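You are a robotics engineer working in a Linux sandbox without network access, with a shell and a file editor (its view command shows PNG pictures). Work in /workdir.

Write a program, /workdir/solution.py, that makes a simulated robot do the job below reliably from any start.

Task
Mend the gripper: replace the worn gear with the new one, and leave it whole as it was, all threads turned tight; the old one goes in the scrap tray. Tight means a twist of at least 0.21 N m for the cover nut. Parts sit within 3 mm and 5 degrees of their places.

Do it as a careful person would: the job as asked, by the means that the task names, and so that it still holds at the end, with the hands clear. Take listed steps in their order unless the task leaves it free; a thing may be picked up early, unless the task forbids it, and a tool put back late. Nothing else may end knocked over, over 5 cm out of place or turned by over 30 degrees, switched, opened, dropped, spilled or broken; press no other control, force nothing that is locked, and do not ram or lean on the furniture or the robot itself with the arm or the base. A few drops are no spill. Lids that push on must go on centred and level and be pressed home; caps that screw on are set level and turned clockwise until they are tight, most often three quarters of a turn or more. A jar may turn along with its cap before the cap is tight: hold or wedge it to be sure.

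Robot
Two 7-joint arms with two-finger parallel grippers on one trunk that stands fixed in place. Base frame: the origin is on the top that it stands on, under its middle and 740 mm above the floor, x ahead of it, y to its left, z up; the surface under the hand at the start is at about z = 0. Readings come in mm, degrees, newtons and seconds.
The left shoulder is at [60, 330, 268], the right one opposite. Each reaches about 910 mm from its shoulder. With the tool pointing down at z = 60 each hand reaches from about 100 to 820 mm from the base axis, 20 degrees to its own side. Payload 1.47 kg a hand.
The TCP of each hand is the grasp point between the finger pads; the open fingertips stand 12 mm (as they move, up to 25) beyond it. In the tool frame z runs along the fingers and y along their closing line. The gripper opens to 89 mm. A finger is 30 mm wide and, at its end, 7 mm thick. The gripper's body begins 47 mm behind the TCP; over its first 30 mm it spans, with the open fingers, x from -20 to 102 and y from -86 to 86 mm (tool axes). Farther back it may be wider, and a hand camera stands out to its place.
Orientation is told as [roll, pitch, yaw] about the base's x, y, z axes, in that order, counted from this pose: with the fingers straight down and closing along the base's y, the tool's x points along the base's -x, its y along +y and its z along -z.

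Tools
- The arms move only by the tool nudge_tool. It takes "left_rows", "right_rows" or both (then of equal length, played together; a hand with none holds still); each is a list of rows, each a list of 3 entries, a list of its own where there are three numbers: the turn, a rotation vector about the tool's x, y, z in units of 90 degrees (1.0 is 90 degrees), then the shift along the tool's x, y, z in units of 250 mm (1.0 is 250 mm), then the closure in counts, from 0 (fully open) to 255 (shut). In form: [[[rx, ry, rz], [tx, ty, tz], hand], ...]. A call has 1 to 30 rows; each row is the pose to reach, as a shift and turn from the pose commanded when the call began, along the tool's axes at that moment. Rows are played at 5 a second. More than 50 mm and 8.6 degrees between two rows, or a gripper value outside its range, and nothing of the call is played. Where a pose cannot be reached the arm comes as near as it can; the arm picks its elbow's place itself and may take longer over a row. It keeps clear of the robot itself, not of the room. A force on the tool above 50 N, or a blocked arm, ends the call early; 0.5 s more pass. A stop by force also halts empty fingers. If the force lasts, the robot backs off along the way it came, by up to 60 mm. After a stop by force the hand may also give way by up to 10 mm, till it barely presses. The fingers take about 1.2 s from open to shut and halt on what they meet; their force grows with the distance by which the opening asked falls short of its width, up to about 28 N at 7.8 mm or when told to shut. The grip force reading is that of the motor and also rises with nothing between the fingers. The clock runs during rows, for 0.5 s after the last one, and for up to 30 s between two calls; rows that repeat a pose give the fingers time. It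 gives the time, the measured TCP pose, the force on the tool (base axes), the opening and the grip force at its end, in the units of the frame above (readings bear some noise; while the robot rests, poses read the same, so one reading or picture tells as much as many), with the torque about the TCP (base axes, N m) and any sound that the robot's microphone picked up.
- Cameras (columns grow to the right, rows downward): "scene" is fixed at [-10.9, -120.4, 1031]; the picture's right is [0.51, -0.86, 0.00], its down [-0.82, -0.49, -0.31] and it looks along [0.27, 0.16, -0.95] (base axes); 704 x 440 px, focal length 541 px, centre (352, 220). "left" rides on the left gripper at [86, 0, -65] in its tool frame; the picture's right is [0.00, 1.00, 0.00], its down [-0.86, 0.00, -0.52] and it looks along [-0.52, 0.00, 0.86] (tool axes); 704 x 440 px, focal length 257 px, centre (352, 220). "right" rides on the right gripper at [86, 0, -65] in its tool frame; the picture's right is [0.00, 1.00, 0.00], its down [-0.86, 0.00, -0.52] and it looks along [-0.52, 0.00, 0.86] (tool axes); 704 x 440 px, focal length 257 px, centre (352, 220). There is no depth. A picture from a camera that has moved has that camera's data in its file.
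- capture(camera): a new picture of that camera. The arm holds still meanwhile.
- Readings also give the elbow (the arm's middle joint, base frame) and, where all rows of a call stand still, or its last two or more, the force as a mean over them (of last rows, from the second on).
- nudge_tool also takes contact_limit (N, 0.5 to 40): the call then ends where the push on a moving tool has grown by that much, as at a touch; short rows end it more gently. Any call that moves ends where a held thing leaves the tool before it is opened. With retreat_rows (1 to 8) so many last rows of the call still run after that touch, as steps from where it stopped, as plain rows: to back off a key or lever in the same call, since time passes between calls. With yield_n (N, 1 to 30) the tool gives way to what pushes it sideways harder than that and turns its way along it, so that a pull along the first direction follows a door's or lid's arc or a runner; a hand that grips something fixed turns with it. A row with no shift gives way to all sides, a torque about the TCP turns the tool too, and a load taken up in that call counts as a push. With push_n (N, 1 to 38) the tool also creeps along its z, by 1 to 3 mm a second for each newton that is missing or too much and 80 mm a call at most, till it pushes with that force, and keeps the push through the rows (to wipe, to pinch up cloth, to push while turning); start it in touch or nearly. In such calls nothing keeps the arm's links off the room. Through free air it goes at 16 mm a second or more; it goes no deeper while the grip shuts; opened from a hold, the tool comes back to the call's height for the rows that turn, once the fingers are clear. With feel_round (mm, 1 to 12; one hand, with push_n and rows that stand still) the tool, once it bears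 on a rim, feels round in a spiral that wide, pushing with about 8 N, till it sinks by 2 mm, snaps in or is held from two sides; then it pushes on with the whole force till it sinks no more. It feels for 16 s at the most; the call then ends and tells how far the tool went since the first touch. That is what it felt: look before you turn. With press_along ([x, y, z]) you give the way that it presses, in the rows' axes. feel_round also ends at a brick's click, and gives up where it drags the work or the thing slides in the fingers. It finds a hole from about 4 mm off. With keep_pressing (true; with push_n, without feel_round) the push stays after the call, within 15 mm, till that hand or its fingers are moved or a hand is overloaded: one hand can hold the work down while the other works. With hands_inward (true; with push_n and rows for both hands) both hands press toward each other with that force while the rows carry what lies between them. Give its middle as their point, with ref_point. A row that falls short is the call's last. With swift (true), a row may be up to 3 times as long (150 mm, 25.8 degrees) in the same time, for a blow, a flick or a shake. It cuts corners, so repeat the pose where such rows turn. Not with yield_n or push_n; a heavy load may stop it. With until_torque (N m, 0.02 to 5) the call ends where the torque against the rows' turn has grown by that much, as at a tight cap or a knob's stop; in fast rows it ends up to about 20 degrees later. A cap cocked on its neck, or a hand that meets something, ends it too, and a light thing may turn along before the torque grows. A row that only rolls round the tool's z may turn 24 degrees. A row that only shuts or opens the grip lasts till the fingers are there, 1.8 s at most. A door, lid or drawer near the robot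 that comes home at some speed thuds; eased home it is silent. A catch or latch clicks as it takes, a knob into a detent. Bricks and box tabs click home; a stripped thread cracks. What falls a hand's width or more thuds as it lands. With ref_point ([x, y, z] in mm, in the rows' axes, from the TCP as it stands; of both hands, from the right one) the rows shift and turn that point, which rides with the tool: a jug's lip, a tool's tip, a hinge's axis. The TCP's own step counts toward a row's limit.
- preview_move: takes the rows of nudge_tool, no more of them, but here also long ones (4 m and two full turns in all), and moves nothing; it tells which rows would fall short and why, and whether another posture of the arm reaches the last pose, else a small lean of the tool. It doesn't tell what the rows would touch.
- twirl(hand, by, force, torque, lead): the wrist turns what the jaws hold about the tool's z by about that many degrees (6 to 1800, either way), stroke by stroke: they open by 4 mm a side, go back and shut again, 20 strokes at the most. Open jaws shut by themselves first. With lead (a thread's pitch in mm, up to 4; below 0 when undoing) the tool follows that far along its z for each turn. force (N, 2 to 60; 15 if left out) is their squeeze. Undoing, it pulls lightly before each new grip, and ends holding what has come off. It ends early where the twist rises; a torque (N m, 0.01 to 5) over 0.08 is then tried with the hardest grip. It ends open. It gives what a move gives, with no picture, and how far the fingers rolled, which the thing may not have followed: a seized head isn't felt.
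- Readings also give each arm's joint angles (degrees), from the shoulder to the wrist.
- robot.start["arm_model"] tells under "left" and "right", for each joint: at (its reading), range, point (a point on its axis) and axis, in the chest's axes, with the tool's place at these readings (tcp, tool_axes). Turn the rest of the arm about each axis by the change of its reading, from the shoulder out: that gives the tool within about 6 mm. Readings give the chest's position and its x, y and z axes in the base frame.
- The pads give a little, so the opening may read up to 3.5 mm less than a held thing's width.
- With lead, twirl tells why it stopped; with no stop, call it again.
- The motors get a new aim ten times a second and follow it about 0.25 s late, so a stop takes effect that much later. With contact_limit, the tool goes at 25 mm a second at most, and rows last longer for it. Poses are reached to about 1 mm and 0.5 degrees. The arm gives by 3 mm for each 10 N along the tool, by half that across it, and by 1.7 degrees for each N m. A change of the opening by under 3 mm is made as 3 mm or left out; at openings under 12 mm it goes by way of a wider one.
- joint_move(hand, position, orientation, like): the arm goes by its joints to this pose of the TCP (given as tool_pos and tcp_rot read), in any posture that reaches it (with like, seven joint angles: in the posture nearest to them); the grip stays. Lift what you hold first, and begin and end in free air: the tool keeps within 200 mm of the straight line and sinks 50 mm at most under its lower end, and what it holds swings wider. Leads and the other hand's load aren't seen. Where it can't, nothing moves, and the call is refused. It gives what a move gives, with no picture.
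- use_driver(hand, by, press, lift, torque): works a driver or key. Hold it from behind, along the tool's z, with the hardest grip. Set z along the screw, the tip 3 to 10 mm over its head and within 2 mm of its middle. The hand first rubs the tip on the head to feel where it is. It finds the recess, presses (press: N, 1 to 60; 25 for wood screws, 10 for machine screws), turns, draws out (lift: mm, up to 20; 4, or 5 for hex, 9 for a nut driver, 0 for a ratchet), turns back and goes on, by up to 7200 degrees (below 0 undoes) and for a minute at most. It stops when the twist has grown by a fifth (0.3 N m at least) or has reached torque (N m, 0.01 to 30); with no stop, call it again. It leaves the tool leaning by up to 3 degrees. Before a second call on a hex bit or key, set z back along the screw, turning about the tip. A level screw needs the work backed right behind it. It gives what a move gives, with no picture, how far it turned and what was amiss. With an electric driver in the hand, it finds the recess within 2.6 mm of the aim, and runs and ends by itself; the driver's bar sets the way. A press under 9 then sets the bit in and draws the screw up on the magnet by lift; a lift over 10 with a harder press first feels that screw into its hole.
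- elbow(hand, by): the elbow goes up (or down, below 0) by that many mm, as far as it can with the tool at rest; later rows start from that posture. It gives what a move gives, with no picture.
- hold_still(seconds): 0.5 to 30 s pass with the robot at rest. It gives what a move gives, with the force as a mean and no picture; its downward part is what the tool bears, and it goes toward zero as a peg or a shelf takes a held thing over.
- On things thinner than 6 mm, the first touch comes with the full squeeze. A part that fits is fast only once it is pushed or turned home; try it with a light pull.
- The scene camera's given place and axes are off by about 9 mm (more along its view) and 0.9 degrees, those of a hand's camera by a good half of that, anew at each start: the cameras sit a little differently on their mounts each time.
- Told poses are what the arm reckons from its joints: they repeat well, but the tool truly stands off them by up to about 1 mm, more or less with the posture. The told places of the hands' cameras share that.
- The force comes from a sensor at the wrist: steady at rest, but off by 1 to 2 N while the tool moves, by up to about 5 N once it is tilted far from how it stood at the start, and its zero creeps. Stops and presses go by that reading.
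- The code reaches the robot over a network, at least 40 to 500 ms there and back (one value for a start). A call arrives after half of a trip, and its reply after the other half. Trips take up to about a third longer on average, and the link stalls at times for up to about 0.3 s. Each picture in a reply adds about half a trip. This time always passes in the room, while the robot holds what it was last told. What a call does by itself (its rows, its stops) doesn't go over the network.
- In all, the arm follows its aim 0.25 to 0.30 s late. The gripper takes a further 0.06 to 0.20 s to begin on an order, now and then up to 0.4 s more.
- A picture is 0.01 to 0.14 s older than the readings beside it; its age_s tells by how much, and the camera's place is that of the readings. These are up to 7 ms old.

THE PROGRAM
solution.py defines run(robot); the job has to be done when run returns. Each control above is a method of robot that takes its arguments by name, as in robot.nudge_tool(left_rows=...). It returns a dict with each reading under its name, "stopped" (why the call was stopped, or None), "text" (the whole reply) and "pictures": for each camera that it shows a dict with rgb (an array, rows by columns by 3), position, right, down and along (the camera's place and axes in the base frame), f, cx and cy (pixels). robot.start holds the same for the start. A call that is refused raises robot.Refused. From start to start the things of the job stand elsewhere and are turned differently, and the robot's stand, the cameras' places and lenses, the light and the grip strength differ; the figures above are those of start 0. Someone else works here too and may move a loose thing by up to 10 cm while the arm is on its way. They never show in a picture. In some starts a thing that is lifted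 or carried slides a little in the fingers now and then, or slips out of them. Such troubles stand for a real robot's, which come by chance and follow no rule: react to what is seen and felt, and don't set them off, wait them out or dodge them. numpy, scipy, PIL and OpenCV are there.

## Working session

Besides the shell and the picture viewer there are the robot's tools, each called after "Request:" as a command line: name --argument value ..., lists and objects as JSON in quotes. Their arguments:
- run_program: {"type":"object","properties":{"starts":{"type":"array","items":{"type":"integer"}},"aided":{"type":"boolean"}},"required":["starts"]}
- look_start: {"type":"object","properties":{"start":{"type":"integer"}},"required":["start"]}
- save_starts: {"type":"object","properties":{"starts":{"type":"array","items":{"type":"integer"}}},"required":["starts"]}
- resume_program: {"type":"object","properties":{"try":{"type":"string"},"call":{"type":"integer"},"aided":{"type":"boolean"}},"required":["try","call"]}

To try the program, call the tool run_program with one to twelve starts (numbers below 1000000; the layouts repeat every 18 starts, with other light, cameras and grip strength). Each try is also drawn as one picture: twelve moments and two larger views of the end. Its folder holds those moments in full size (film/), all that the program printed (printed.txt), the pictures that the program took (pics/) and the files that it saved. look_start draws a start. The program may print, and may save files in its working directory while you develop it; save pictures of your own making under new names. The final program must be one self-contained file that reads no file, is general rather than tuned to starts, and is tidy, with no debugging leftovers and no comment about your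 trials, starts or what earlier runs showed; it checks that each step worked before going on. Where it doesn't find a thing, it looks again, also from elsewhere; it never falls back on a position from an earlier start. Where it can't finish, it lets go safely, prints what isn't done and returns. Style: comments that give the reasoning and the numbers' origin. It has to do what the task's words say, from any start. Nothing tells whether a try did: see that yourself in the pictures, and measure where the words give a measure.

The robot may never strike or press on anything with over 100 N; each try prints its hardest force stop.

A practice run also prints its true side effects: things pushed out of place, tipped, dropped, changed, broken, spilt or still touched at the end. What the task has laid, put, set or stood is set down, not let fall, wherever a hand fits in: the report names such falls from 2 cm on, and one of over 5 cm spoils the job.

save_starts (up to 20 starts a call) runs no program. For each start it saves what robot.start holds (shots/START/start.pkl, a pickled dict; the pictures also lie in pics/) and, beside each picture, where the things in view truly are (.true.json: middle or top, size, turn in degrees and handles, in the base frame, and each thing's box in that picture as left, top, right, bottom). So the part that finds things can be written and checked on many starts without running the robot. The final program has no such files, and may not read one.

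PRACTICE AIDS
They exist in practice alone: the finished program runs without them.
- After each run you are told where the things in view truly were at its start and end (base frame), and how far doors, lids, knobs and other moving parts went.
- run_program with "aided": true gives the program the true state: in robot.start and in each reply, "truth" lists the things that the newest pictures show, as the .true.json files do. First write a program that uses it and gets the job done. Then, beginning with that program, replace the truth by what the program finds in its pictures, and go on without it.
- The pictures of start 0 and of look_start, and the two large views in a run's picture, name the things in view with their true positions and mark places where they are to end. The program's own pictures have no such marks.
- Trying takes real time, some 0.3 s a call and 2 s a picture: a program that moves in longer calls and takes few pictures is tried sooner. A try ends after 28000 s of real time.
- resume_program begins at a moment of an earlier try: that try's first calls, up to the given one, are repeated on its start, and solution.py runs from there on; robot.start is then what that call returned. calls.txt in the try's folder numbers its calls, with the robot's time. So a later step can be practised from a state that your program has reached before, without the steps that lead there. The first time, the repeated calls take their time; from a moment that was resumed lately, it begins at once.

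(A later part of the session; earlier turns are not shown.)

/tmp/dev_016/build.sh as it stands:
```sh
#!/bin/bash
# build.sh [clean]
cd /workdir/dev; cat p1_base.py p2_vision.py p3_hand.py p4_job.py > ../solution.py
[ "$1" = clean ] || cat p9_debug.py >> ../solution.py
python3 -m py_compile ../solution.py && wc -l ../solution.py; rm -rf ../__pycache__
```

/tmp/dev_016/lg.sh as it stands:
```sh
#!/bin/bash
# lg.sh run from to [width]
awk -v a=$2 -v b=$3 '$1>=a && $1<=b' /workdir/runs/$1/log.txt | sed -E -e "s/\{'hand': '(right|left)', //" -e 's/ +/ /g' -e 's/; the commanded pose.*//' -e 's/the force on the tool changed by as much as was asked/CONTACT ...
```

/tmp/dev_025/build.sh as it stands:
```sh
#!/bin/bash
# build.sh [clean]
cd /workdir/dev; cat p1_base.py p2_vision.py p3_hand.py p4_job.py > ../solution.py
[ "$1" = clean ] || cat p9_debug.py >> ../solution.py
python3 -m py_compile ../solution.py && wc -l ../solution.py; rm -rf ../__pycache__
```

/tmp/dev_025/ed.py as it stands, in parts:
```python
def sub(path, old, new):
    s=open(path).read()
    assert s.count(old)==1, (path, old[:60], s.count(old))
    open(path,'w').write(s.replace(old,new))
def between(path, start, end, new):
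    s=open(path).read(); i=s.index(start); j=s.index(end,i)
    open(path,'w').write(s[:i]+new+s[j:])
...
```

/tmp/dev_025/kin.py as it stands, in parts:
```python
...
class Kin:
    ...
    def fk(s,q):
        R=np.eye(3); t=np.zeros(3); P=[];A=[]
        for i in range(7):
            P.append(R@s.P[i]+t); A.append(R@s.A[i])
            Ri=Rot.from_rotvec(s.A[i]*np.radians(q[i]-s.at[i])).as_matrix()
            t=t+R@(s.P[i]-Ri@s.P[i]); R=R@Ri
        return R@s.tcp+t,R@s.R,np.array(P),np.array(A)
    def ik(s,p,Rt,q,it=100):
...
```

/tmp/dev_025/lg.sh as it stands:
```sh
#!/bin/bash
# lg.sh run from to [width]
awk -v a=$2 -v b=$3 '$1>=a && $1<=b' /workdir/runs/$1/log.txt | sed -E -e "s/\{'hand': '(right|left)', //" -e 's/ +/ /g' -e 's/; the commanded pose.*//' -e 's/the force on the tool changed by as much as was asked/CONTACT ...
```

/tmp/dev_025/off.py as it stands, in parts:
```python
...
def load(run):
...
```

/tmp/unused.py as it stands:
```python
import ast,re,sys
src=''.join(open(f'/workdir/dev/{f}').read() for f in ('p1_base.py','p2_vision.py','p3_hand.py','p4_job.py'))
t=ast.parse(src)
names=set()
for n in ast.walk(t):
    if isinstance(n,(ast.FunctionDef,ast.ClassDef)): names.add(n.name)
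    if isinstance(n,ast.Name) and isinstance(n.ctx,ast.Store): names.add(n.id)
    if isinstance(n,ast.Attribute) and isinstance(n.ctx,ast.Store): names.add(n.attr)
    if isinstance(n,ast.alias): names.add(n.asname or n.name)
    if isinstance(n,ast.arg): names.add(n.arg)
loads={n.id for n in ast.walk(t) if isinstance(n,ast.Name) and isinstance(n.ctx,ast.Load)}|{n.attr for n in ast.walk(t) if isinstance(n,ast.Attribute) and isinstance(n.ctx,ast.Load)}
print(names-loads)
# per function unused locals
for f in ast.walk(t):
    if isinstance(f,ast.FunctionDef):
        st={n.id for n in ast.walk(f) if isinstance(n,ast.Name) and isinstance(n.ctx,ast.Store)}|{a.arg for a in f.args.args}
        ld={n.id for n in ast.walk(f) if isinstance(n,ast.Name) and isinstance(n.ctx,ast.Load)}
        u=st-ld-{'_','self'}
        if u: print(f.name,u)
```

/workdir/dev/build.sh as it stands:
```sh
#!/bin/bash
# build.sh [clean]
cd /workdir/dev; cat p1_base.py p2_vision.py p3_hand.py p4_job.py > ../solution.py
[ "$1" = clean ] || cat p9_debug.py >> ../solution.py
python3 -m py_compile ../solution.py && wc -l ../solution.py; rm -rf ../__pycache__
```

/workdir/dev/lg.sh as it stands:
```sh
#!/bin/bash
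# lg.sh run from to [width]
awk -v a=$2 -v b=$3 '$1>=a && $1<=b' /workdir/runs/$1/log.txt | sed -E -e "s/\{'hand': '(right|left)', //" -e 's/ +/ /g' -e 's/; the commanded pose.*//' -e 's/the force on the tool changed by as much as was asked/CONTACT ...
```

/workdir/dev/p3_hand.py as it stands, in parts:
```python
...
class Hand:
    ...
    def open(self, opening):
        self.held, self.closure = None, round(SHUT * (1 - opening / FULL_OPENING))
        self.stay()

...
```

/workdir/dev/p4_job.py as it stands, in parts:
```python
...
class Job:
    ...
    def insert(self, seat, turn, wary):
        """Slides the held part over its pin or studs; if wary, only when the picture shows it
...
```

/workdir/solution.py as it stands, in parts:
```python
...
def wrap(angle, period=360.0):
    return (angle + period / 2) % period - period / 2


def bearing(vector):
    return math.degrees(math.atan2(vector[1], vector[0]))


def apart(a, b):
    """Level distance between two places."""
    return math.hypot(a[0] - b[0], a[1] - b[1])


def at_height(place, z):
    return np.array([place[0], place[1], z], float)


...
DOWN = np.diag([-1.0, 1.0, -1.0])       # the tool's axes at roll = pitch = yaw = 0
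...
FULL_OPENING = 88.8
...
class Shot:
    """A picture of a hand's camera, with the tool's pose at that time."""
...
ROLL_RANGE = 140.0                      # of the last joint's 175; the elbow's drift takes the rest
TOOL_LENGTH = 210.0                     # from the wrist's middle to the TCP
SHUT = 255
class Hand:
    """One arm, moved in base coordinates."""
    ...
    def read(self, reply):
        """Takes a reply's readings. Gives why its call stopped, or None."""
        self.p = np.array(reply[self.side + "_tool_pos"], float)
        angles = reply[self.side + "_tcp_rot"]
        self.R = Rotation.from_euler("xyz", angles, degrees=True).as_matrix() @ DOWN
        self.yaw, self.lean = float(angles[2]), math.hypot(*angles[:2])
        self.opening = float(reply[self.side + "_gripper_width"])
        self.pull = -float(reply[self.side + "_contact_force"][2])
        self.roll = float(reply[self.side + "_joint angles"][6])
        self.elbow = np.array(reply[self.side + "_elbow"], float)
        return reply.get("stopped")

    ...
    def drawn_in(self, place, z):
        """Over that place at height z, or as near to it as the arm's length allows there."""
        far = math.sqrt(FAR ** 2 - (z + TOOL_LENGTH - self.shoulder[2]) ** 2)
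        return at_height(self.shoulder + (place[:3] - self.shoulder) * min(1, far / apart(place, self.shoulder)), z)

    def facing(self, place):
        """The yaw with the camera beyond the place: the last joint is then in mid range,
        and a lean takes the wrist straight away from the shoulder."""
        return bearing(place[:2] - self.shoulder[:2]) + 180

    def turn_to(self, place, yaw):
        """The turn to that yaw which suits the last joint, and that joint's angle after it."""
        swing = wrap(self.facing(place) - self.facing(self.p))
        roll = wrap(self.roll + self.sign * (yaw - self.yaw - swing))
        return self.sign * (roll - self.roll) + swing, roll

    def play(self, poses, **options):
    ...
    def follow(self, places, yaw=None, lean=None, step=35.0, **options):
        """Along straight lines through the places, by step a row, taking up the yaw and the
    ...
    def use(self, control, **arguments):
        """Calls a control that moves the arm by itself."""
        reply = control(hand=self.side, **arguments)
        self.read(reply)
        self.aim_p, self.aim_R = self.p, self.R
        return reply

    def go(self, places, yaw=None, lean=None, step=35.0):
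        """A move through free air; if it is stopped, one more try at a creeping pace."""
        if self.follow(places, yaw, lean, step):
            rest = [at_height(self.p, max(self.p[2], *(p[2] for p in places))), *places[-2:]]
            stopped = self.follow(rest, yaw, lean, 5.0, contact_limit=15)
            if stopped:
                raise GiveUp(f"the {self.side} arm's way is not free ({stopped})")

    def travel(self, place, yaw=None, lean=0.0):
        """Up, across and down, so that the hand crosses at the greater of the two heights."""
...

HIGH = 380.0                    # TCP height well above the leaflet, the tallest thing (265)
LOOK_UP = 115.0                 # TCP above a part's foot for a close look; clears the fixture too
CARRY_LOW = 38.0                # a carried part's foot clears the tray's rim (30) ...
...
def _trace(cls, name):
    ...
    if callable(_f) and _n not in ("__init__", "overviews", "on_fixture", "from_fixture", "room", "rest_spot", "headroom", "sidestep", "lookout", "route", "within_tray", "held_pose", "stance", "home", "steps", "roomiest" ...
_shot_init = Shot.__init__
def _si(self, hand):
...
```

```bash
cd /workdir; cat dev/p1_base.py | sed -n 1,140p; cat dev/exp_85.py; cat dev/ed.py; cat dev/sum.py
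```

```text
"""Mend the rack gripper: nuts off, cover off, worn gear into the scrap tray, new gear
into mesh, cover on, nuts tight.

All places come from the hand cameras: a thing is spotted by its colour, then a wire model
of it is fitted to the edges in the picture. The same fit calibrates each camera's mount.
Lengths are in mm and angles in degrees. The parts' sizes and colours were measured in
calibrated hand-camera pictures.
"""
import itertools
import math
from contextlib import suppress
from copy import copy
from functools import partial

import cv2
import numpy as np
from scipy.signal import fftconvolve
from scipy.spatial.transform import Rotation


class GiveUp(Exception):
    """The job cannot be carried on; the text says why."""


class Dropped(GiveUp):
    """The held part has left the fingers; the job goes on if it can be picked up again."""


# ---------------------------------------------------------------------------- geometry

def from_rotvec(degrees):
    return Rotation.from_rotvec(degrees, degrees=True).as_matrix()


def to_rotvec(matrix):
    return Rotation.from_matrix(matrix).as_rotvec(degrees=True)


def rot_z(angle):
    return from_rotvec([0, 0, angle])


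def wrap(angle, period=360.0):
    return (angle + period / 2) % period - period / 2


def bearing(vector):
    return math.degrees(math.atan2(vector[1], vector[0]))


def apart(a, b):
    """Level distance between two places."""
    return math.hypot(a[0] - b[0], a[1] - b[1])


def at_height(place, z):
    return np.array([place[0], place[1], z], float)


# A thing's pose is [x, y, z, tilt about x, tilt about y, yaw] of the middle of its foot.

def level_pose(place, z=0.0, yaw=0.0):
    return np.array([place[0], place[1], z, 0, 0, yaw], float)


def axes_of(pose):
    return from_rotvec([pose[3], pose[4], 0]) @ rot_z(pose[5])


def pose_of(place, axes):
    normal = axes[:, 2]
    tilt = np.degrees([-normal[1], normal[0]])          # good for the small tilts of a grip
    return np.r_[place, tilt, bearing(axes[:, 0])]


def tilt_of(pose):
    return math.hypot(pose[3], pose[4])


def overturned(pose, height):
    """The pose of a thing that stands on its head, with its foot that high on this pose's axis."""
    return np.r_[pose[:3] + height * axes_of(pose)[:, 2], pose[3:5] * (1 - 180 / tilt_of(pose)), 0]


DOWN = np.diag([-1.0, 1.0, -1.0])       # the tool's axes at roll = pitch = yaw = 0
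UP = np.array([0.0, 0.0, 1.0])
FULL_OPENING = 88.8


def tool_axes(yaw, lean=0.0):
    """The tool's axes at that yaw, leaning about the fingers' closing line."""
    return rot_z(yaw) @ DOWN @ from_rotvec([0, -lean, 0])


def tip_reach(opening):
    """How far the fingertips stand beyond the TCP; measured by touching the table."""
    return float(np.interp(opening, [0, 19, 33, 54, 70, 89], [25, 25, 24.5, 21.9, 18.5, 12.1]))


# ---- experiment: carry on from a recorded slip
def _run(robot):
    now = robot.start
    st = pickle.load(open("/workdir/dev/state85.pkl", "rb"))
    robot.start = pickle.load(open("/workdir/shots/85/start.pkl", "rb"))
    job = Job(robot)
    job.helper, job.main = job.hands
    for h in job.hands:
        h.read(now); h.aim_p, h.aim_R = h.p, h.R
        h.mount, h.table_tint = st["mounts"][h.side], st["tints"][h.side]
    job.table, job.fixture, job.first_phase = st["table"], st["fixture"], 0.0
    for t in job.things: t.pose = st["poses"][t.name]
    hand, nut = job.main, job.nuts[1]
    hand.closure = SHUT
    job.note_grip(hand, nut, level_pose(hand.p, hand.p[2] - nut.grip_height))
    try:
        job.retrieve(hand)
        for name, step in job.steps()[4:]: step()
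    except GiveUp as e: print("Stopped", e)
    job.stand_down()
def sub(path, old, new):
    s=open(path).read()
    assert s.count(old)==1, (path, old[:60], s.count(old))
    open(path,'w').write(s.replace(old,new))
def between(path, start, end, new):
    s=open(path).read(); i=s.index(start); j=s.index(end,i)
    open(path,'w').write(s[:i]+new+s[j:])
B,V,H,P,D='p1_base.py','p2_vision.py','p3_hand.py','p4_job.py','p9_debug.py'
import sys,re,glob
for d in sorted(glob.glob(f'/workdir/runs/{sys.argv[1]}_*'),key=lambda d:int(d.split('start')[1])):
    L=open(d+'/log.txt').read().split('\n'); tw=[]; ev=[]; g=[]
    for i,l in enumerate(L):
        n=l.split()[0] if l.strip() else ''
        if '. twirl' in l:
            r=re.search(r'rolled: (-?[\d.]+)',l); tw.append(str(int(float(r.group(1))))+('T' if 'rose to' in l else 'H' if 'still held' in l else '?' if 'stopped' in l else ''))
        m=re.search(r' g ([\d.]+) F',l)
        if m: g.append(float(m.group(1)))
        s=l[12:].strip()
        if s.startswith('> retrieve') or s.startswith('> bring_near') or s.startswith('> pull_off') or s.startswith('> hunt'): ev.append(n+':'+s[2:].split()[0])
        if re.match(r'< (grip|sits_home|sits_in_hand|insert|tighten|lies_in_tray|find|pull_off|reach_for) False',s): ev.append(n+':'+s[2:].replace(' ','='))
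        if s.startswith('! ') and 'GiveUp' in s and not any('GiveUp' in e for e in ev): ev.append(n+':'+s)
        if 'fell short' in l or 'short of' in l or 'could not' in l: ev.append(n+':short')
        if 'sound' in l: ev.append(n+':'+l[l.index('sound'):][:30])
    print(d.split('/')[-1],'g',max(g,default=0),' '.join(tw)); print('     ',' '.join(ev))
```

```bash
cd /workdir/dev; cat > /tmp/sw.py <<'E'
import sys; sys.path.insert(0,'/workdir/dev')
from kin import *
np.set_printoptions(precision=0,suppress=True,linewidth=200)
d=pickle.load(open('/workdir/shots/0/start.pkl','rb'))
K=Kin(d['arm_model']['right'])
for q0 in ([176,-53,-90,93,-53,88,17],[175,-68,-93,102,-68,83,23],[170,-32,-113,117,-36,55,25],[-162,37,162,122,-11,93,-117],[-146,43,167,170,-9,64,8],[-98,-34,164,96,12,50,-119]):
    q0=np.array(q0,float); p,R,_,_=K.fk(q0)
    for rise in (False,True):
        t=np.array([p[0],p[1],380.]); qs=q0
        if rise:
            for z in np.linspace(p[2],380,12):
                n=K.ik(np.array([p[0],p[1],z]),R,qs)
                if n is None: break
                qs=n
        b=np.degrees(np.arctan2(p[1]+330,p[0]-60))
        q1=K.ik(t,R,[b,0,0,qs[3],0,qs[5],qs[6]])
        if q1 is None: print('none'); continue
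        path=np.array([K.fk(qs+s*(q1-qs))[0] for s in np.linspace(0,1,21)])
        el=np.array([K.fk(qs+s*(q1-qs))[2][3] for s in np.linspace(0,1,21)])
        print(q0,'from z',path[0,2].round(),'->',q1,'max side',np.linalg.norm(path[:,:2]-p[:2],axis=1).max().round(),'min z',path[:,2].min().round(),'elbow min',el[:,2].min().round())
E
python3 /tmp/sw.py
```

```text
[176. -53. -90.  93. -53.  88.  17.] from z 234.0 -> [ 55.  17.   1.  70.  -0.  93. -16.] max side 110.0 min z 234.0 elbow min 444.0
[176. -53. -90.  93. -53.  88.  17.] from z 234.0 -> [ 55.  17.   1.  70.  -0.  93. -16.] max side 110.0 min z 234.0 elbow min 444.0
[175. -68. -93. 102. -68.  83.  23.] from z 113.0 -> [ 55.  17.   1.  70.   0.  94. -16.] max side 167.0 min z 113.0 elbow min 375.0
[175. -68. -93. 102. -68.  83.  23.] from z 161.0 -> [ 54.  17.   1.  70.   0.  94. -16.] max side 148.0 min z 161.0 elbow min 393.0
[ 170.  -32. -113.  117.  -36.   55.   25.] from z 115.0 -> [51.  6. -0. 85.  0. 89. -0.] max side 65.0 min z 115.0 elbow min 506.0
[ 170.  -32. -113.  117.  -36.   55.   25.] from z 380.0 -> [51.  6. -0. 85.  0. 89. -0.] max side 32.0 min z 380.0 elbow min 539.0
[-162.   37.  162.  122.  -11.   93. -117.] from z 383.0 -> [  -9.  -35.   -1.  123.   -1.   91. -129.] max side 28.0 min z 195.0 elbow min 532.0
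[-162.   37.  162.  122.  -11.   93. -117.] from z 380.0 -> [  -9.  -35.   -1.  123.   -1.   91. -129.] max side 27.0 min z 193.0 elbow min 532.0
[-146.   43.  167.  170.   -9.   64.    8.] from z 114.0 -> [ 25. -45.  -1. 127.  -1. 109.   2.] max side 63.0 min z 86.0 elbow min 513.0
[-146.   43.  167.  170.   -9.   64.    8.] from z 380.0 -> [ 24. -45.  -1. 127.  -0. 109.   1.] max side 33.0 min z 217.0 elbow min 511.0
[ -98.  -34.  164.   96.   12.   50. -119.] from z 85.0 -> [  69.   30.   -0.   52.    0.   97. -112.] max side 58.0 min z 85.0 elbow min 483.0
[ -98.  -34.  164.   96.   12.   50. -119.] from z 380.0 -> [  69.   30.    0.   52.    0.   97. -111.] max side 136.0 min z 380.0 elbow min 495.0
```

```bash
cd /workdir/dev; cat > /tmp/e.py <<'E'
exec(open('ed.py').read())
sub(H,'''TOOL_LENGTH = 210.0 ''','''WOUND_UP = 168.0                        # of the 175 that joints 1 and 3 have
HIGH = 380.0                            # TCP height well above the leaflet, the tallest thing (265)
TOOL_LENGTH = 210.0 ''')
sub(P,'''HIGH = 380.0                    # TCP height well above the leaflet, the tallest thing (265)
''','')
sub(H,'''        self.roll = float(reply[self.side + "_joint angles"][6])
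''','''        self.joints = np.array(reply[self.side + "_joint angles"], float)
''')
sub(H,'''        roll = wrap(self.roll + self.sign * (yaw - self.yaw - swing))
        return self.sign * (roll - self.roll) + swing, roll
''','''        roll = wrap(self.joints[6] + self.sign * (yaw - self.yaw - swing))
        return self.sign * (roll - self.joints[6]) + swing, roll
''')
sub(H,'''    def go(self, places, yaw=None, lean=None, step=35.0):
        """A move through free air; if it is stopped, one more try at a creeping pace."""
        if self.follow(places, yaw, lean, step):
''','''    def unwind(self):
        """Where the upper arm passes the upright, joints 1 and 3 can wind against each other up
        to their ends. Back on the side that it came from, raising the elbow undoes that.
        The hand returns to its place. Gives why it stopped, or None."""
        # By the arm's model the upper arm is upright at a reach of 480 mm; joint 2 tells the side.
        here, above, reach = self.p, self.drawn_in(self.p, HIGH), 330 if self.joints[1] < 0 else 550
        self.follow([above])            # as far as the joints let it
        self.follow([at_height(self.shoulder + (here - self.shoulder) * reach / apart(here, self.shoulder), HIGH)])
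        self.use(self.robot.elbow, by=200)
        return self.follow([above]) or self.follow([here], step=5, contact_limit=8)

    def go(self, places, yaw=None, lean=None, step=35.0):
        """A move through free air; if it is stopped, one more try at a creeping pace."""
        stopped = self.follow(places, yaw, lean, step)
        if abs(self.joints[[0, 2]]).max() > WOUND_UP:
            stopped = self.unwind() or stopped
        if stopped:
''')
sub(D,'''_shot_init = Shot.__init__''','''_trace(Hand, "unwind")
_shot_init = Shot.__init__''')
E
python3 /tmp/e.py; grep -n "\.roll\b" p*.py
cat > exp_120.py <<'E'
# ---- experiment: the move that fell short
def _run(robot):
    now = robot.start
    robot.start = pickle.load(open("/workdir/shots/0/start.pkl", "rb"))
    hand = Hand(robot, "right"); hand.read(now); hand.aim_p, hand.aim_R = hand.p, hand.R
    hand.closure = round(SHUT * (1 - hand.opening / FULL_OPENING))
    place = np.array([374.7, 182.0, 115.0])
    hand.travel(place, hand.facing(place))
    print(hand.p, hand.joints)
E
./build.sh; cat exp_120.py >> ../solution.py
python3 - <<'E'
import sys; sys.path.insert(0,'/workdir/dev')
from kin import *
d=pickle.load(open('/workdir/shots/0/start.pkl','rb'))
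K=Kin(d['arm_model']['right'])
for z in (30,115,380):
  print(z,[(r,round(K.ik(np.array([60+r,-330,z*1.]),np.diag([-1,1,-1.]),[0,0,0,110,0,70,-170])[1])) for r in (330,400,450,480,500,550)])
E
```

```text
p2_vision.py:18:    for a, b in zip(np.array(corners, float), np.roll(corners, -1, axis=0)):
1492 ../solution.py
30 [(330, -3), (400, 10), (450, 17), (480, 22), (500, 24), (550, 32)]
115 [(330, -17), (400, -5), (450, 7), (480, 12), (500, 15), (550, 23)]
380 [(330, -28), (400, -15), (450, -8), (480, -7), (500, 9), (550, 19)]
```

Request:
resume_program --try "042_start120" --call 67

```text
start 120: the program ran to its end; ended at 343 s after 9 calls; force stops 0; side effects: none; picture: runs/043_start120/film.png
truly, at the start (base frame, mm): short jaw middle [316.0, 102.0, 46.0], turned -90.0 degrees; long jaw middle [337.0, 137.0, 46.0], turned -90.0 degrees; new gear middle [397.0, 278.0, 11.0], turned 144.0 degrees; gripper cover middle [375.0, 120.0, 60.0], turned -90.0 degrees; cover nut middle [375.0, 182.0, 63.0], turned -90.0 degrees; cover nut middle [375.0, 58.0, 63.0], turned -90.0 degrees; grip scrap top [335.0, -260.0, 4.0], turned -90.0 degrees; gripper leaflet middle [590.0, 6.0, 133.0], turned -110.0 degrees; scrap tray middle [335.0, -260.0, 15.0], turned -90.0 degrees
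truly, at the end (base frame, mm): short jaw middle [316.0, 102.0, 46.0], turned -90.0 degrees; long jaw middle [337.0, 137.0, 46.0], turned -90.0 degrees; new gear middle [343.0, 260.0, 11.0], turned 138.0 degrees; gripper cover middle [375.0, 120.0, 60.0], turned -90.0 degrees; cover nut middle [375.0, 182.0, 63.0], turned -90.0 degrees; cover nut middle [347.0, -20.0, 8.0], turned -12.0 degrees; gripper leaflet middle [590.0, 6.0, 133.0], turned -110.0 degrees
[374.7 182.2 115.5] [63.7 31.8 -6.5 92.4  4.1 56.1 -2.9]
calls 9 t 342.9
```

```bash
cd /workdir; dev/lg.sh 043_start120 0 20 300
cd dev; python3 - <<'E'
exec(open('ed.py').read())
sub(H,"# By the arm's model the upper arm is upright at a reach of 480 mm; joint 2 tells the side.","# So high, the arm's model has it upright at a reach of 490 mm; joint 2 tells the side.")
E
cat > exp_unw.py <<'E'
# ---- experiment: unwind from where the arm stands
def _run(robot):
    now = robot.start
    robot.start = pickle.load(open("/workdir/shots/0/start.pkl", "rb"))
    hand = Hand(robot, "right"); hand.read(now); hand.aim_p, hand.aim_R = hand.p, hand.R
    hand.closure = SHUT if now["right_grip_force"] > 5 else round(SHUT * (1 - hand.opening / FULL_OPENING))
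    print(hand.p, hand.joints)
    print(hand.unwind())
    print(hand.p, hand.joints)
E
./build.sh; cat exp_unw.py >> ../solution.py
```

```text
 1 318.2 . nudge r 8r p [367.4, 124.4, 115.0] [-0.2, 0.0, -107.7] w 46.8 g 0.0 F [-0.4, 0.3, -0.2] Tz 0.01 e 377 q [175, -68, -93, 102, -68, 82, 23] right hand out of reach, approached as far as the arm can: row 6 (row 6: joint 1 at its end (1 is at the shoulder); short by 29.0 mm and 7.0 degrees)
 1 318.2 > unwind () 
 2 319.6 . nudge r 9r p [368.9, 124.1, 215.7] [0.0, 0.2, -108.2] w 46.8 g 0.1 F [-0.3, 0.1, -0.2] Tz 0.01 e 452 q [176, -50, -94, 96, -51, 83, 16] right hand out of reach, approached as far as the arm can: row 4 (row 4: joint 1 at its end (1 is at the shoulder); short by 32.0 mm and 0.0 degrees)
 3 322.1 . nudge r 9r p [245.5, -57.4, 379.2] [0.0, 0.2, -108.2] w 46.8 g 0.0 F [-0.1, 0.3, -0.8] Tz 0.0 e 477 q [135, -52, -44, 115, -35, 105, 23] 
 4 324.0 . elbow r 0r 'by': 200} p [244.7, -57.4, 379.3] [0.0, 0.1, -108.1] w 46.8 g 0.1 F [-0.5, -0.2, -0.6] Tz 0.01 e 551 q [64, -28, -6, 118, -2, 90, -13] right hand out of reach, approached as far as the arm can: row 1
 5 326.4 . nudge r 8r p [367.8, 124.0, 380.5] [0.0, 0.1, -108.2] w 46.8 g 0.0 F [-0.2, 0.5, -0.2] Tz 0.01 e 534 q [61, 16, -6, 71, 2, 92, -17] 
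 6 332.1 . nudge r 25r {'contact_limit': 8} p [367.8, 124.4, 262.2] [0.0, 0.1, -108.2] w 46.8 g 0.0 F [0.0, 0.4, -0.3] Tz 0.0 e 539 q [60, 14, -5, 94, 1, 72, -17] 
 7 337.7 . nudge r 25r {'contact_limit': 8} p [367.1, 125.0, 144.6] [0.0, 0.1, -108.2] w 46.8 g 0.1 F [-0.4, 0.1, -0.2] Tz 0.01 e 526 q [62, 20, -6, 106, 3, 55, -18] 
 8 339.7 . nudge r 7r {'contact_limit': 8} p [367.1, 125.0, 114.7] [0.0, 0.1, -108.2] w 46.8 g 0.1 F [-0.5, 0.2, -0.1] Tz 0.0 e 519 q [61, 22, -6, 107, 3, 50, -18] 
 9 342.9 . nudge r 13r {'contact_limit': 15} p [374.7, 182.2, 115.5] [0.0, -0.1, -121.2] w 46.8 g 0.0 F [-0.4, 0.2, -0.6] Tz 0.01 e 490 q [64, 32, -6, 92, 4, 56, -3] 
1492 ../solution.py
```

Request:
resume_program --try "033_start75" --call 108

```text
start 75: the program ran to its end; ended at 625 s after 7 calls; force stops 0; side effects: none; picture: runs/044_start75/film.png
truly, at the start (base frame, mm): short jaw middle [216.0, 102.0, 46.0], turned -90.0 degrees; long jaw middle [237.0, 137.0, 46.0], turned -90.0 degrees; new gear middle [361.0, 267.0, 11.0], turned -174.0 degrees; gripper cover middle [275.0, 120.0, 60.0], turned -90.0 degrees; cover nut middle [275.0, 182.0, 63.0], turned -90.0 degrees; cover nut middle [275.0, 58.0, 63.0], turned -90.0 degrees; grip scrap top [235.0, -260.0, 4.0], turned -90.0 degrees; gripper leaflet middle [558.0, 19.0, 133.0], turned -88.0 degrees; scrap tray middle [235.0, -260.0, 15.0], turned -90.0 degrees
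truly, at the end (base frame, mm): short jaw middle [216.0, 102.0, 46.0], turned -90.0 degrees; long jaw middle [237.0, 137.0, 46.0], turned -90.0 degrees; new gear middle [304.0, 257.0, 11.0], turned -149.0 degrees; gripper cover middle [273.0, -95.0, 11.0], turned 0.0 degrees; cover nut middle [210.0, -23.0, 8.0], turned -30.0 degrees; cover nut middle [273.0, -22.0, 8.0], turned -26.0 degrees; worn gear middle [241.0, -258.0, 15.0], turned -132.0 degrees; grip scrap top [235.0, -260.0, 4.0], turned -90.0 degrees; scrap tray middle [235.0, -260.0, 15.0], turned -90.0 degrees; gripper leaflet middle [558.0, 19.0, 133.0], turned -88.0 degrees
[ 233.3 -259.5  114.8] [-146.4   43.3  167.4  170.    -9.1   63.8    7.9]
None
[ 233.3 -259.4  114.6] [-131.3   47.2  150.6  169.4  -21.5   66.8   18.5]
calls 7 t 624.9
```

Request:
resume_program --try "036_start87" --call 209

```text
start 87: the program ran to its end; ended at 1115 s after 7 calls; force stops 0; side effects: none; picture: runs/045_start87/film.png
truly, at the start (base frame, mm): short jaw middle [216.0, 152.0, 46.0], turned -90.0 degrees; long jaw middle [237.0, 187.0, 46.0], turned -90.0 degrees; new gear middle [253.0, 401.0, 11.0], turned 114.0 degrees; gripper cover middle [275.0, 170.0, 60.0], turned -90.0 degrees; cover nut middle [275.0, 232.0, 63.0], turned -90.0 degrees; cover nut middle [275.0, 108.0, 63.0], turned -90.0 degrees; grip scrap top [235.0, -210.0, 4.0], turned -90.0 degrees; gripper leaflet middle [516.0, 267.0, 133.0], turned -82.0 degrees; scrap tray middle [235.0, -210.0, 15.0], turned -90.0 degrees
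truly, at the end (base frame, mm): short jaw middle [216.0, 152.0, 46.0], turned -90.0 degrees; long jaw middle [237.0, 187.0, 46.0], turned -90.0 degrees; new gear middle [275.0, 170.0, 50.0], turned 60.0 degrees; gripper cover middle [275.0, 170.0, 60.0], turned -90.0 degrees; cover nut middle [275.0, 232.0, 66.0], turned -1.0 degrees; cover nut middle [275.0, 108.0, 62.0], turned 115.0 degrees; worn gear middle [237.0, -217.0, 15.0], turned -123.0 degrees; grip scrap top [235.0, -210.0, 4.0], turned -90.0 degrees; gripper leaflet middle [516.0, 267.0, 133.0], turned -82.0 degrees; scrap tray middle [235.0, -210.0, 15.0], turned -90.0 degrees
[274.9 231.9  84. ] [ -97.8  -34.3  164.1   95.5   12.1   50.4 -118.9]
None
[274.8 231.6  83.6] [ -87.1  -37.   150.8   95.2   22.3   52.2 -125.2]
calls 7 t 1115.3
```

```bash
cd /workdir; dev/lg.sh 044_start75 0 20 260; dev/lg.sh 045_start87 0 20 260
```

```text
 0 0.0 > unwind () 
 1 603.1 . nudge r 9r p [233.3, -259.8, 380.2] [0.0, -10.8, -157.8] w 88.8 g 0.1 F [0.7, -0.5, -0.6] Tz -0.01 e 500 q [-125, 48, 163, 127, -9, 111, 20] 
 2 606.3 . nudge r 12r p [568.8, -122.1, 379.0] [0.2, -10.5, -157.5] w 88.8 g 0.1 F [-10.5, -3.7, -3.3] Tz 0.02 e 480 q [-140, -36, 142, 44, 20, 115, -10] 
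 3 607.8 . elbow r 0r 'by': 200} p [568.9, -121.7, 379.5] [0.1, -10.3, -157.5] w 88.8 g 0.0 F [-13.6, 1.3, -2.3] Tz 0.62 e 485 q [-148, -34, 160, 45, 10, 113, -5] right hand out of reach, approached as far as the arm can: row 1
 4 611.0 . nudge r 12r p [233.2, -258.4, 383.7] [0.0, -10.8, -157.8] w 88.8 g 0.0 F [0.5, -0.3, -0.5] Tz -0.01 e 502 q [-126, 48, 164, 126, -9, 111, 19] 
 5 616.8 . nudge r 25r {'contact_limit': 8} p [233.2, -258.5, 264.4] [0.0, -10.9, -157.8] w 88.8 g 0.1 F [0.5, -0.2, -0.2] Tz 0.0 e 480 q [-128, 54, 160, 148, -13, 95, 19] 
 6 622.6 . nudge r 25r {'contact_limit': 8} p [233.2, -259.5, 145.1] [0.0, -10.8, -157.9] w 88.8 g 0.0 F [0.4, -0.2, -0.3] Tz 0.0 e 488 q [-131, 51, 153, 166, -20, 74, 19] 
 7 624.9 . nudge r 7r {'contact_limit': 8} p [233.3, -259.4, 114.6] [0.1, -10.8, -158.0] w 88.8 g 0.1 F [0.2, 0.0, 0.1] Tz 0.01 e 501 q [-131, 47, 151, 169, -22, 67, 18] 
 0 0.0 > unwind () 
 1 1093.2 . nudge r 10r p [269.7, 219.1, 380.6] [1.5, -0.2, 0.4] w 42.0 g 0.2 F [0.2, 0.3, 0.6] Tz 0.01 e 505 q [-92, -28, 148, 58, 15, 96, -119] 
 2 1095.9 . nudge r 9r p [177.6, -21.4, 380.8] [1.5, -0.2, 0.4] w 42.0 g 0.1 F [0.1, 0.5, 0.8] Tz 0.01 e 541 q [-77, 32, 157, 119, -12, 90, -98] 
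 3 1097.3 . elbow r 0r 'by': 200} p [177.9, -21.2, 380.6] [1.5, -0.2, 0.3] w 42.0 g 0.0 F [0.1, 0.4, 0.8] Tz 0.0 e 546 q [-87, 30, 163, 119, -8, 89, -102] right hand out of reach, approached as far as the arm can: row 1
 4 1100.0 . nudge r 9r p [269.7, 219.2, 379.2] [1.4, -0.1, 0.4] w 42.0 g 0.0 F [0.0, 0.3, 0.4] Tz 0.0 e 504 q [-90, -29, 145, 58, 17, 96, -120] 
 5 1105.9 . nudge r 25r {'contact_limit': 8} p [271.2, 224.2, 261.3] [1.4, -0.2, 0.4] w 42.0 g 0.1 F [0.1, 0.5, 0.8] Tz 0.0 e 513 q [-84, -26, 145, 82, 16, 75, -121] 
 6 1111.8 . nudge r 25r {'contact_limit': 8} p [273.8, 229.2, 142.8] [1.5, -0.2, 0.3] w 42.0 g 0.0 F [0.2, 0.3, 0.8] Tz 0.01 e 493 q [-85, -32, 148, 93, 20, 59, -124] 
 7 1115.3 . nudge r 13r {'contact_limit': 8} p [274.8, 231.6, 83.6] [1.5, -0.1, 0.3] w 42.0 g 0.0 F [0.1, 0.4, 1.0] Tz 0.0 e 474 q [-87, -37, 151, 95, 22, 52, -125] 
```

```bash
cd /workdir/dev; python3 - <<'E'
exec(open('ed.py').read())
between(H,"    def unwind(self):","    def go(self",'''    def unwind(self):
        """Where the upper arm passes the upright, joints 1 and 3 can wind against each other up
        to their ends. They are set back high up and near the shoulder, since the tool swings
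        meanwhile. Then the hand returns to its place. Gives why it stopped, or None."""
        here, above, outward = self.p, self.drawn_in(self.p, HIGH), self.p - self.shoulder
        near = at_height(self.shoulder + outward * 330 / apart(here, self.shoulder), HIGH)
        self.follow([above])            # as far as the joints let it; drawing in eases them
        self.follow([near])
        elbow_on_top = [-self.sign * bearing(outward), -30, 0, 120, 0, 90, self.joints[6]]      # by the arm's model
        with suppress(self.robot.Refused):
            self.use(self.robot.joint_move, position=near.tolist(), orientation=self.angles, like=elbow_on_top)
        return self.follow([above]) or self.follow([here], step=5, contact_limit=8)

''')
sub(H,'''        angles = reply[self.side + "_tcp_rot"]
        self.R = Rotation.from_euler("xyz", angles, degrees=True).as_matrix() @ DOWN
        self.yaw, self.lean = float(angles[2]), math.hypot(*angles[:2])
''','''        self.angles = [float(angle) for angle in reply[self.side + "_tcp_rot"]]
        self.R = Rotation.from_euler("xyz", self.angles, degrees=True).as_matrix() @ DOWN
        self.yaw, self.lean = self.angles[2], math.hypot(*self.angles[:2])
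''')
sub(H,'''        self.joints = np.array(reply[self.side + "_joint angles"], float)
''','''        self.joints = [float(angle) for angle in reply[self.side + "_joint angles"]]
''')
sub(H,"if abs(self.joints[[0, 2]]).max() > WOUND_UP:","if max(abs(self.joints[0]), abs(self.joints[2])) > WOUND_UP:")
E
./build.sh; cat exp_unw.py >> ../solution.py
```

```text
1494 ../solution.py
```

Request:
resume_program --try "033_start75" --call 108

```text
start 75: the program ran to its end; ended at 625 s after 7 calls; force stops 0; side effects: none; picture: runs/046_start75/film.png
truly, at the start (base frame, mm): short jaw middle [216.0, 102.0, 46.0], turned -90.0 degrees; long jaw middle [237.0, 137.0, 46.0], turned -90.0 degrees; new gear middle [361.0, 267.0, 11.0], turned -174.0 degrees; gripper cover middle [275.0, 120.0, 60.0], turned -90.0 degrees; cover nut middle [275.0, 182.0, 63.0], turned -90.0 degrees; cover nut middle [275.0, 58.0, 63.0], turned -90.0 degrees; grip scrap top [235.0, -260.0, 4.0], turned -90.0 degrees; gripper leaflet middle [558.0, 19.0, 133.0], turned -88.0 degrees; scrap tray middle [235.0, -260.0, 15.0], turned -90.0 degrees
truly, at the end (base frame, mm): short jaw middle [216.0, 102.0, 46.0], turned -90.0 degrees; long jaw middle [237.0, 137.0, 46.0], turned -90.0 degrees; new gear middle [304.0, 257.0, 11.0], turned -149.0 degrees; gripper cover middle [273.0, -95.0, 11.0], turned 0.0 degrees; cover nut middle [210.0, -23.0, 8.0], turned -30.0 degrees; cover nut middle [273.0, -22.0, 8.0], turned -26.0 degrees; worn gear middle [241.0, -258.0, 15.0], turned -132.0 degrees; grip scrap top [235.0, -260.0, 4.0], turned -90.0 degrees; scrap tray middle [235.0, -260.0, 15.0], turned -90.0 degrees; gripper leaflet middle [558.0,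 19.0, 133.0], turned -88.0 degrees
[ 233.3 -259.5  114.8] [-146.4, 43.3, 167.4, 170.0, -9.1, 63.8, 7.9]
None
[ 233.8 -259.2  114.9] [25.4, -42.3, -3.6, 170.0, -2.6, 63.2, 2.3]
calls 7 t 625.2
```

Request:
resume_program --try "036_start87" --call 209

```text
start 87: the program ran to its end; ended at 1118 s after 7 calls; force stops 0; side effects: none; picture: runs/047_start87/film.png
truly, at the start (base frame, mm): short jaw middle [216.0, 152.0, 46.0], turned -90.0 degrees; long jaw middle [237.0, 187.0, 46.0], turned -90.0 degrees; new gear middle [253.0, 401.0, 11.0], turned 114.0 degrees; gripper cover middle [275.0, 170.0, 60.0], turned -90.0 degrees; cover nut middle [275.0, 232.0, 63.0], turned -90.0 degrees; cover nut middle [275.0, 108.0, 63.0], turned -90.0 degrees; grip scrap top [235.0, -210.0, 4.0], turned -90.0 degrees; gripper leaflet middle [516.0, 267.0, 133.0], turned -82.0 degrees; scrap tray middle [235.0, -210.0, 15.0], turned -90.0 degrees
truly, at the end (base frame, mm): short jaw middle [216.0, 152.0, 46.0], turned -90.0 degrees; long jaw middle [237.0, 187.0, 46.0], turned -90.0 degrees; gripper cover middle [275.0, 170.0, 60.0], turned -90.0 degrees; cover nut middle [275.0, 232.0, 66.0], turned -1.0 degrees; cover nut middle [275.0, 108.0, 62.0], turned 115.0 degrees; worn gear middle [237.0, -217.0, 15.0], turned -123.0 degrees; grip scrap top [235.0, -210.0, 4.0], turned -90.0 degrees; gripper leaflet middle [516.0, 267.0, 133.0], turned -82.0 degrees; scrap tray middle [235.0, -210.0, 15.0], turned -90.0 degrees
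[274.9 231.9  84. ] [-97.8, -34.3, 164.1, 95.5, 12.1, 50.4, -118.9]
None
[274.9 231.1  83.2] [70.9, 33.2, -2.4, 96.1, 2.2, 49.3, -112.8]
calls 7 t 1118.3
```

Request:
resume_program --try "042_start120" --call 68

```text
start 120: the program ran to its end; ended at 340 s after 7 calls; force stops 0; side effects: none; picture: runs/048_start120/film.png
truly, at the start (base frame, mm): short jaw middle [316.0, 102.0, 46.0], turned -90.0 degrees; long jaw middle [337.0, 137.0, 46.0], turned -90.0 degrees; new gear middle [397.0, 278.0, 11.0], turned 144.0 degrees; gripper cover middle [375.0, 120.0, 60.0], turned -90.0 degrees; cover nut middle [375.0, 182.0, 63.0], turned -90.0 degrees; cover nut middle [375.0, 58.0, 63.0], turned -90.0 degrees; grip scrap top [335.0, -260.0, 4.0], turned -90.0 degrees; gripper leaflet middle [590.0, 6.0, 133.0], turned -110.0 degrees; scrap tray middle [335.0, -260.0, 15.0], turned -90.0 degrees
truly, at the end (base frame, mm): short jaw middle [316.0, 102.0, 46.0], turned -90.0 degrees; long jaw middle [337.0, 137.0, 46.0], turned -90.0 degrees; new gear middle [343.0, 260.0, 11.0], turned 138.0 degrees; gripper cover middle [375.0, 120.0, 60.0], turned -90.0 degrees; cover nut middle [375.0, 182.0, 63.0], turned -90.0 degrees; cover nut middle [347.0, -20.0, 8.0], turned -12.0 degrees; gripper leaflet middle [590.0, 6.0, 133.0], turned -110.0 degrees; scrap tray middle [335.0, -260.0, 15.0], turned -90.0 degrees
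[367.2 124.7 114.9] [175.4, -67.8, -92.9, 101.9, -68.5, 82.9, 23.2]
None
[367.2 125.  114.9] [60.8, 22.2, -5.3, 107.4, 2.6, 50.4, -17.7]
calls 7 t 339.9
```

```bash
cd /workdir; for r in 046_start75 047_start87 048_start120; do dev/lg.sh $r 0 20 260; done
```

```text
 0 0.0 > unwind () 
 1 603.1 . nudge r 9r p [233.6, -259.4, 380.4] [0.0, -10.8, -157.8] w 88.8 g 0.1 F [0.5, -0.3, -0.6] Tz -0.01 e 500 q [-125, 48, 163, 126, -9, 111, 20] 
 2 605.1 . nudge r 6r p [365.7, -205.7, 379.9] [0.0, -10.8, -157.8] w 88.8 g 0.1 F [0.4, -0.5, -0.4] Tz -0.01 e 557 q [-120, 22, 151, 109, -8, 101, 10] 
 3 609.3 . joint r 0r 'position': [365.62209937603757, -205.7691341479193, 380.0], 'orientation': [0.0, -10.8, -157.8], 'like': [22.10016097239095, -30, 0, 120, 0, 90, 10.2]} p [365.2, -206.0, 379.5] [0.0, -11.0, -157.8] w 88.8 g 0.0 F [0.6, -0.2, -0.1] Tz 0.0
 4 611.4 . nudge r 6r p [233.5, -259.7, 379.7] [0.0, -10.9, -157.8] w 88.8 g 0.1 F [0.7, -0.4, -0.5] Tz -0.02 e 513 q [26, -45, -2, 127, -1, 109, 2] 
 5 617.2 . nudge r 25r {'contact_limit': 8} p [234.3, -259.4, 261.7] [0.0, -11.0, -157.9] w 88.8 g 0.1 F [0.6, -0.4, -0.3] Tz -0.01 e 497 q [26, -50, -3, 149, -2, 92, 3] 
 6 623.0 . nudge r 25r {'contact_limit': 8} p [233.8, -258.7, 144.5] [0.0, -11.0, -157.9] w 88.8 g 0.1 F [0.5, -0.3, -0.2] Tz 0.0 e 509 q [26, -46, -3, 167, -2, 70, 2] 
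 7 625.2 . nudge r 7r {'contact_limit': 8} p [233.8, -259.2, 114.9] [0.0, -11.0, -158.0] w 88.8 g 0.1 F [0.5, -0.3, -0.3] Tz -0.01 e 520 q [25, -42, -4, 170, -3, 63, 2] 
 0 0.0 > unwind () 
 1 1093.2 . nudge r 10r p [269.1, 218.9, 380.9] [1.5, -0.2, 0.4] w 42.0 g 0.2 F [0.1, 0.3, 0.6] Tz 0.0 e 505 q [-91, -28, 148, 58, 15, 96, -119] 
 2 1095.9 . nudge r 9r p [178.1, -21.3, 380.5] [1.5, -0.2, 0.4] w 42.0 g 0.1 F [0.1, 0.4, 0.9] Tz 0.01 e 541 q [-77, 32, 157, 119, -12, 90, -98] 
 3 1100.2 . joint r 0r 'position': [177.82718473391657, -21.726610755850572, 380.0], 'orientation': [1.5, -0.2, 0.4], 'like': [69.05619856488207, -30, 0, 120, 0, 90, -98.0]} p [177.4, -21.6, 380.4] [1.7, -0.2, 0.4] w 42.0 g 0.0 F [-0.5, 0.7, 0.5] Tz -0.01 e 55
 4 1103.0 . nudge r 9r p [270.0, 218.2, 379.1] [1.5, -0.2, 0.4] w 42.0 g 0.0 F [0.0, 0.3, 0.8] Tz 0.01 e 511 q [70, 25, -1, 59, 1, 94, -112] 
 5 1109.0 . nudge r 25r {'contact_limit': 8} p [271.9, 223.8, 260.7] [1.5, -0.2, 0.4] w 42.0 g 0.1 F [0.3, 0.3, 0.9] Tz 0.01 e 519 q [71, 22, -3, 83, 2, 74, -112] 
 6 1114.9 . nudge r 25r {'contact_limit': 8} p [274.1, 228.8, 142.6] [1.6, -0.2, 0.4] w 42.0 g 0.0 F [0.2, 0.4, 0.9] Tz 0.01 e 502 q [72, 28, -4, 94, 2, 57, -113] 
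 7 1118.3 . nudge r 13r {'contact_limit': 8} p [274.9, 231.1, 83.2] [1.5, -0.2, 0.4] w 42.0 g 0.1 F [0.1, 0.3, 0.9] Tz 0.01 e 485 q [71, 33, -2, 96, 2, 49, -113] 
 0 0.0 > unwind () 
 1 319.6 . nudge r 9r p [368.0, 123.6, 215.4] [0.0, 0.2, -108.2] w 46.8 g 0.1 F [-0.5, 0.3, -0.4] Tz 0.01 e 450 q [175, -51, -93, 96, -51, 84, 16] right hand out of reach, approached as far as the arm can: row 4 (row 4: joint 1 at its end (1 is at the shoulder
 2 322.1 . nudge r 9r p [245.7, -57.0, 379.2] [0.0, 0.2, -108.1] w 46.8 g 0.0 F [-0.2, 0.3, -0.6] Tz 0.0 e 476 q [136, -53, -44, 115, -35, 105, 23] 
 3 324.4 . joint r 0r 'position': [244.6843661615611, -56.53250269469646, 380.0], 'orientation': [0.0, 0.2, -108.1], 'like': [55.94077240309886, -30, 0, 120, 0, 90, 23.2]} p [244.9, -56.4, 379.8] [0.0, 0.1, -108.1] w 46.8 g 0.1 F [-0.3, 0.2, 0.0] Tz 0.01 e 552
 4 326.6 . nudge r 8r p [366.8, 124.8, 379.9] [0.0, 0.1, -108.1] w 46.8 g 0.0 F [-0.3, 0.3, -0.5] Tz 0.01 e 534 q [60, 17, -5, 71, 1, 92, -17] 
 5 332.2 . nudge r 25r {'contact_limit': 8} p [367.0, 124.6, 262.7] [0.1, 0.1, -108.1] w 46.8 g 0.0 F [0.0, 0.3, 0.0] Tz 0.01 e 539 q [59, 14, -4, 94, 1, 72, -17] 
 6 337.8 . nudge r 25r {'contact_limit': 8} p [367.3, 125.0, 144.5] [0.0, 0.1, -108.1] w 46.8 g 0.1 F [-0.1, 0.3, -0.2] Tz 0.01 e 526 q [61, 20, -6, 106, 2, 55, -18] 
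 7 339.9 . nudge r 7r {'contact_limit': 8} p [367.2, 125.0, 114.9] [0.1, 0.1, -108.1] w 46.8 g 0.1 F [-0.3, 0.1, -0.3] Tz 0.01 e 520 q [61, 22, -5, 107, 3, 50, -18] 
```

```bash
cd /workdir; dev/build.sh clean; python3 /tmp/unused.py; md5sum solution.py; awk 'length>120' solution.py | wc -l; diff runs/041_start111/solution.py solution.py
```

```text
1417 ../solution.py
{'run', '_'}
6cc2071cf66b8c335ac4d5630b805478  solution.py
0
451a452,453
> WOUND_UP = 168.0                        # of the 175 that joints 1 and 3 have
> HIGH = 380.0                            # TCP height well above the leaflet, the tallest thing (265)
478,480c480,482
<         angles = reply[self.side + "_tcp_rot"]
<         self.R = Rotation.from_euler("xyz", angles, degrees=True).as_matrix() @ DOWN
<         self.yaw, self.lean = float(angles[2]), math.hypot(*angles[:2])
---
>         self.angles = [float(angle) for angle in reply[self.side + "_tcp_rot"]]
>         self.R = Rotation.from_euler("xyz", self.angles, degrees=True).as_matrix() @ DOWN
>         self.yaw, self.lean = self.angles[2], math.hypot(*self.angles[:2])
483c485
<         self.roll = float(reply[self.side + "_joint angles"][6])
---
>         self.joints = [float(angle) for angle in reply[self.side + "_joint angles"]]
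509,510c511,512
<         roll = wrap(self.roll + self.sign * (yaw - self.yaw - swing))
<         return self.sign * (roll - self.roll) + swing, roll
---
>         roll = wrap(self.joints[6] + self.sign * (yaw - self.yaw - swing))
>         return self.sign * (roll - self.joints[6]) + swing, roll
562a565,577
>     def unwind(self):
>         """Where the upper arm passes the upright, joints 1 and 3 can wind against each other up
>         to their ends. They are set back high up and near the shoulder, since the tool swings
>         meanwhile. Then the hand returns to its place. Gives why it stopped, or None."""
>         here, above, outward = self.p, self.drawn_in(self.p, HIGH), self.p - self.shoulder
>         near = at_height(self.shoulder + outward * 330 / apart(here, self.shoulder), HIGH)
>         self.follow([above])            # as far as the joints let it; drawing in eases them
>         self.follow([near])
>         elbow_on_top = [-self.sign * bearing(outward), -30, 0, 120, 0, 90, self.joints[6]]      # by the arm's model
>         with suppress(self.robot.Refused):
>             self.use(self.robot.joint_move, position=near.tolist(), orientation=self.angles, like=elbow_on_top)
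>         return self.follow([above]) or self.follow([here], step=5, contact_limit=8)
> 
565c580,583
<         if self.follow(places, yaw, lean, step):
---
>         stopped = self.follow(places, yaw, lean, step)
>         if max(abs(self.joints[0]), abs(self.joints[2])) > WOUND_UP:
>             stopped = self.unwind() or stopped
>         if stopped:
602d619
< HIGH = 380.0                    # TCP height well above the leaflet, the tallest thing (265)
```

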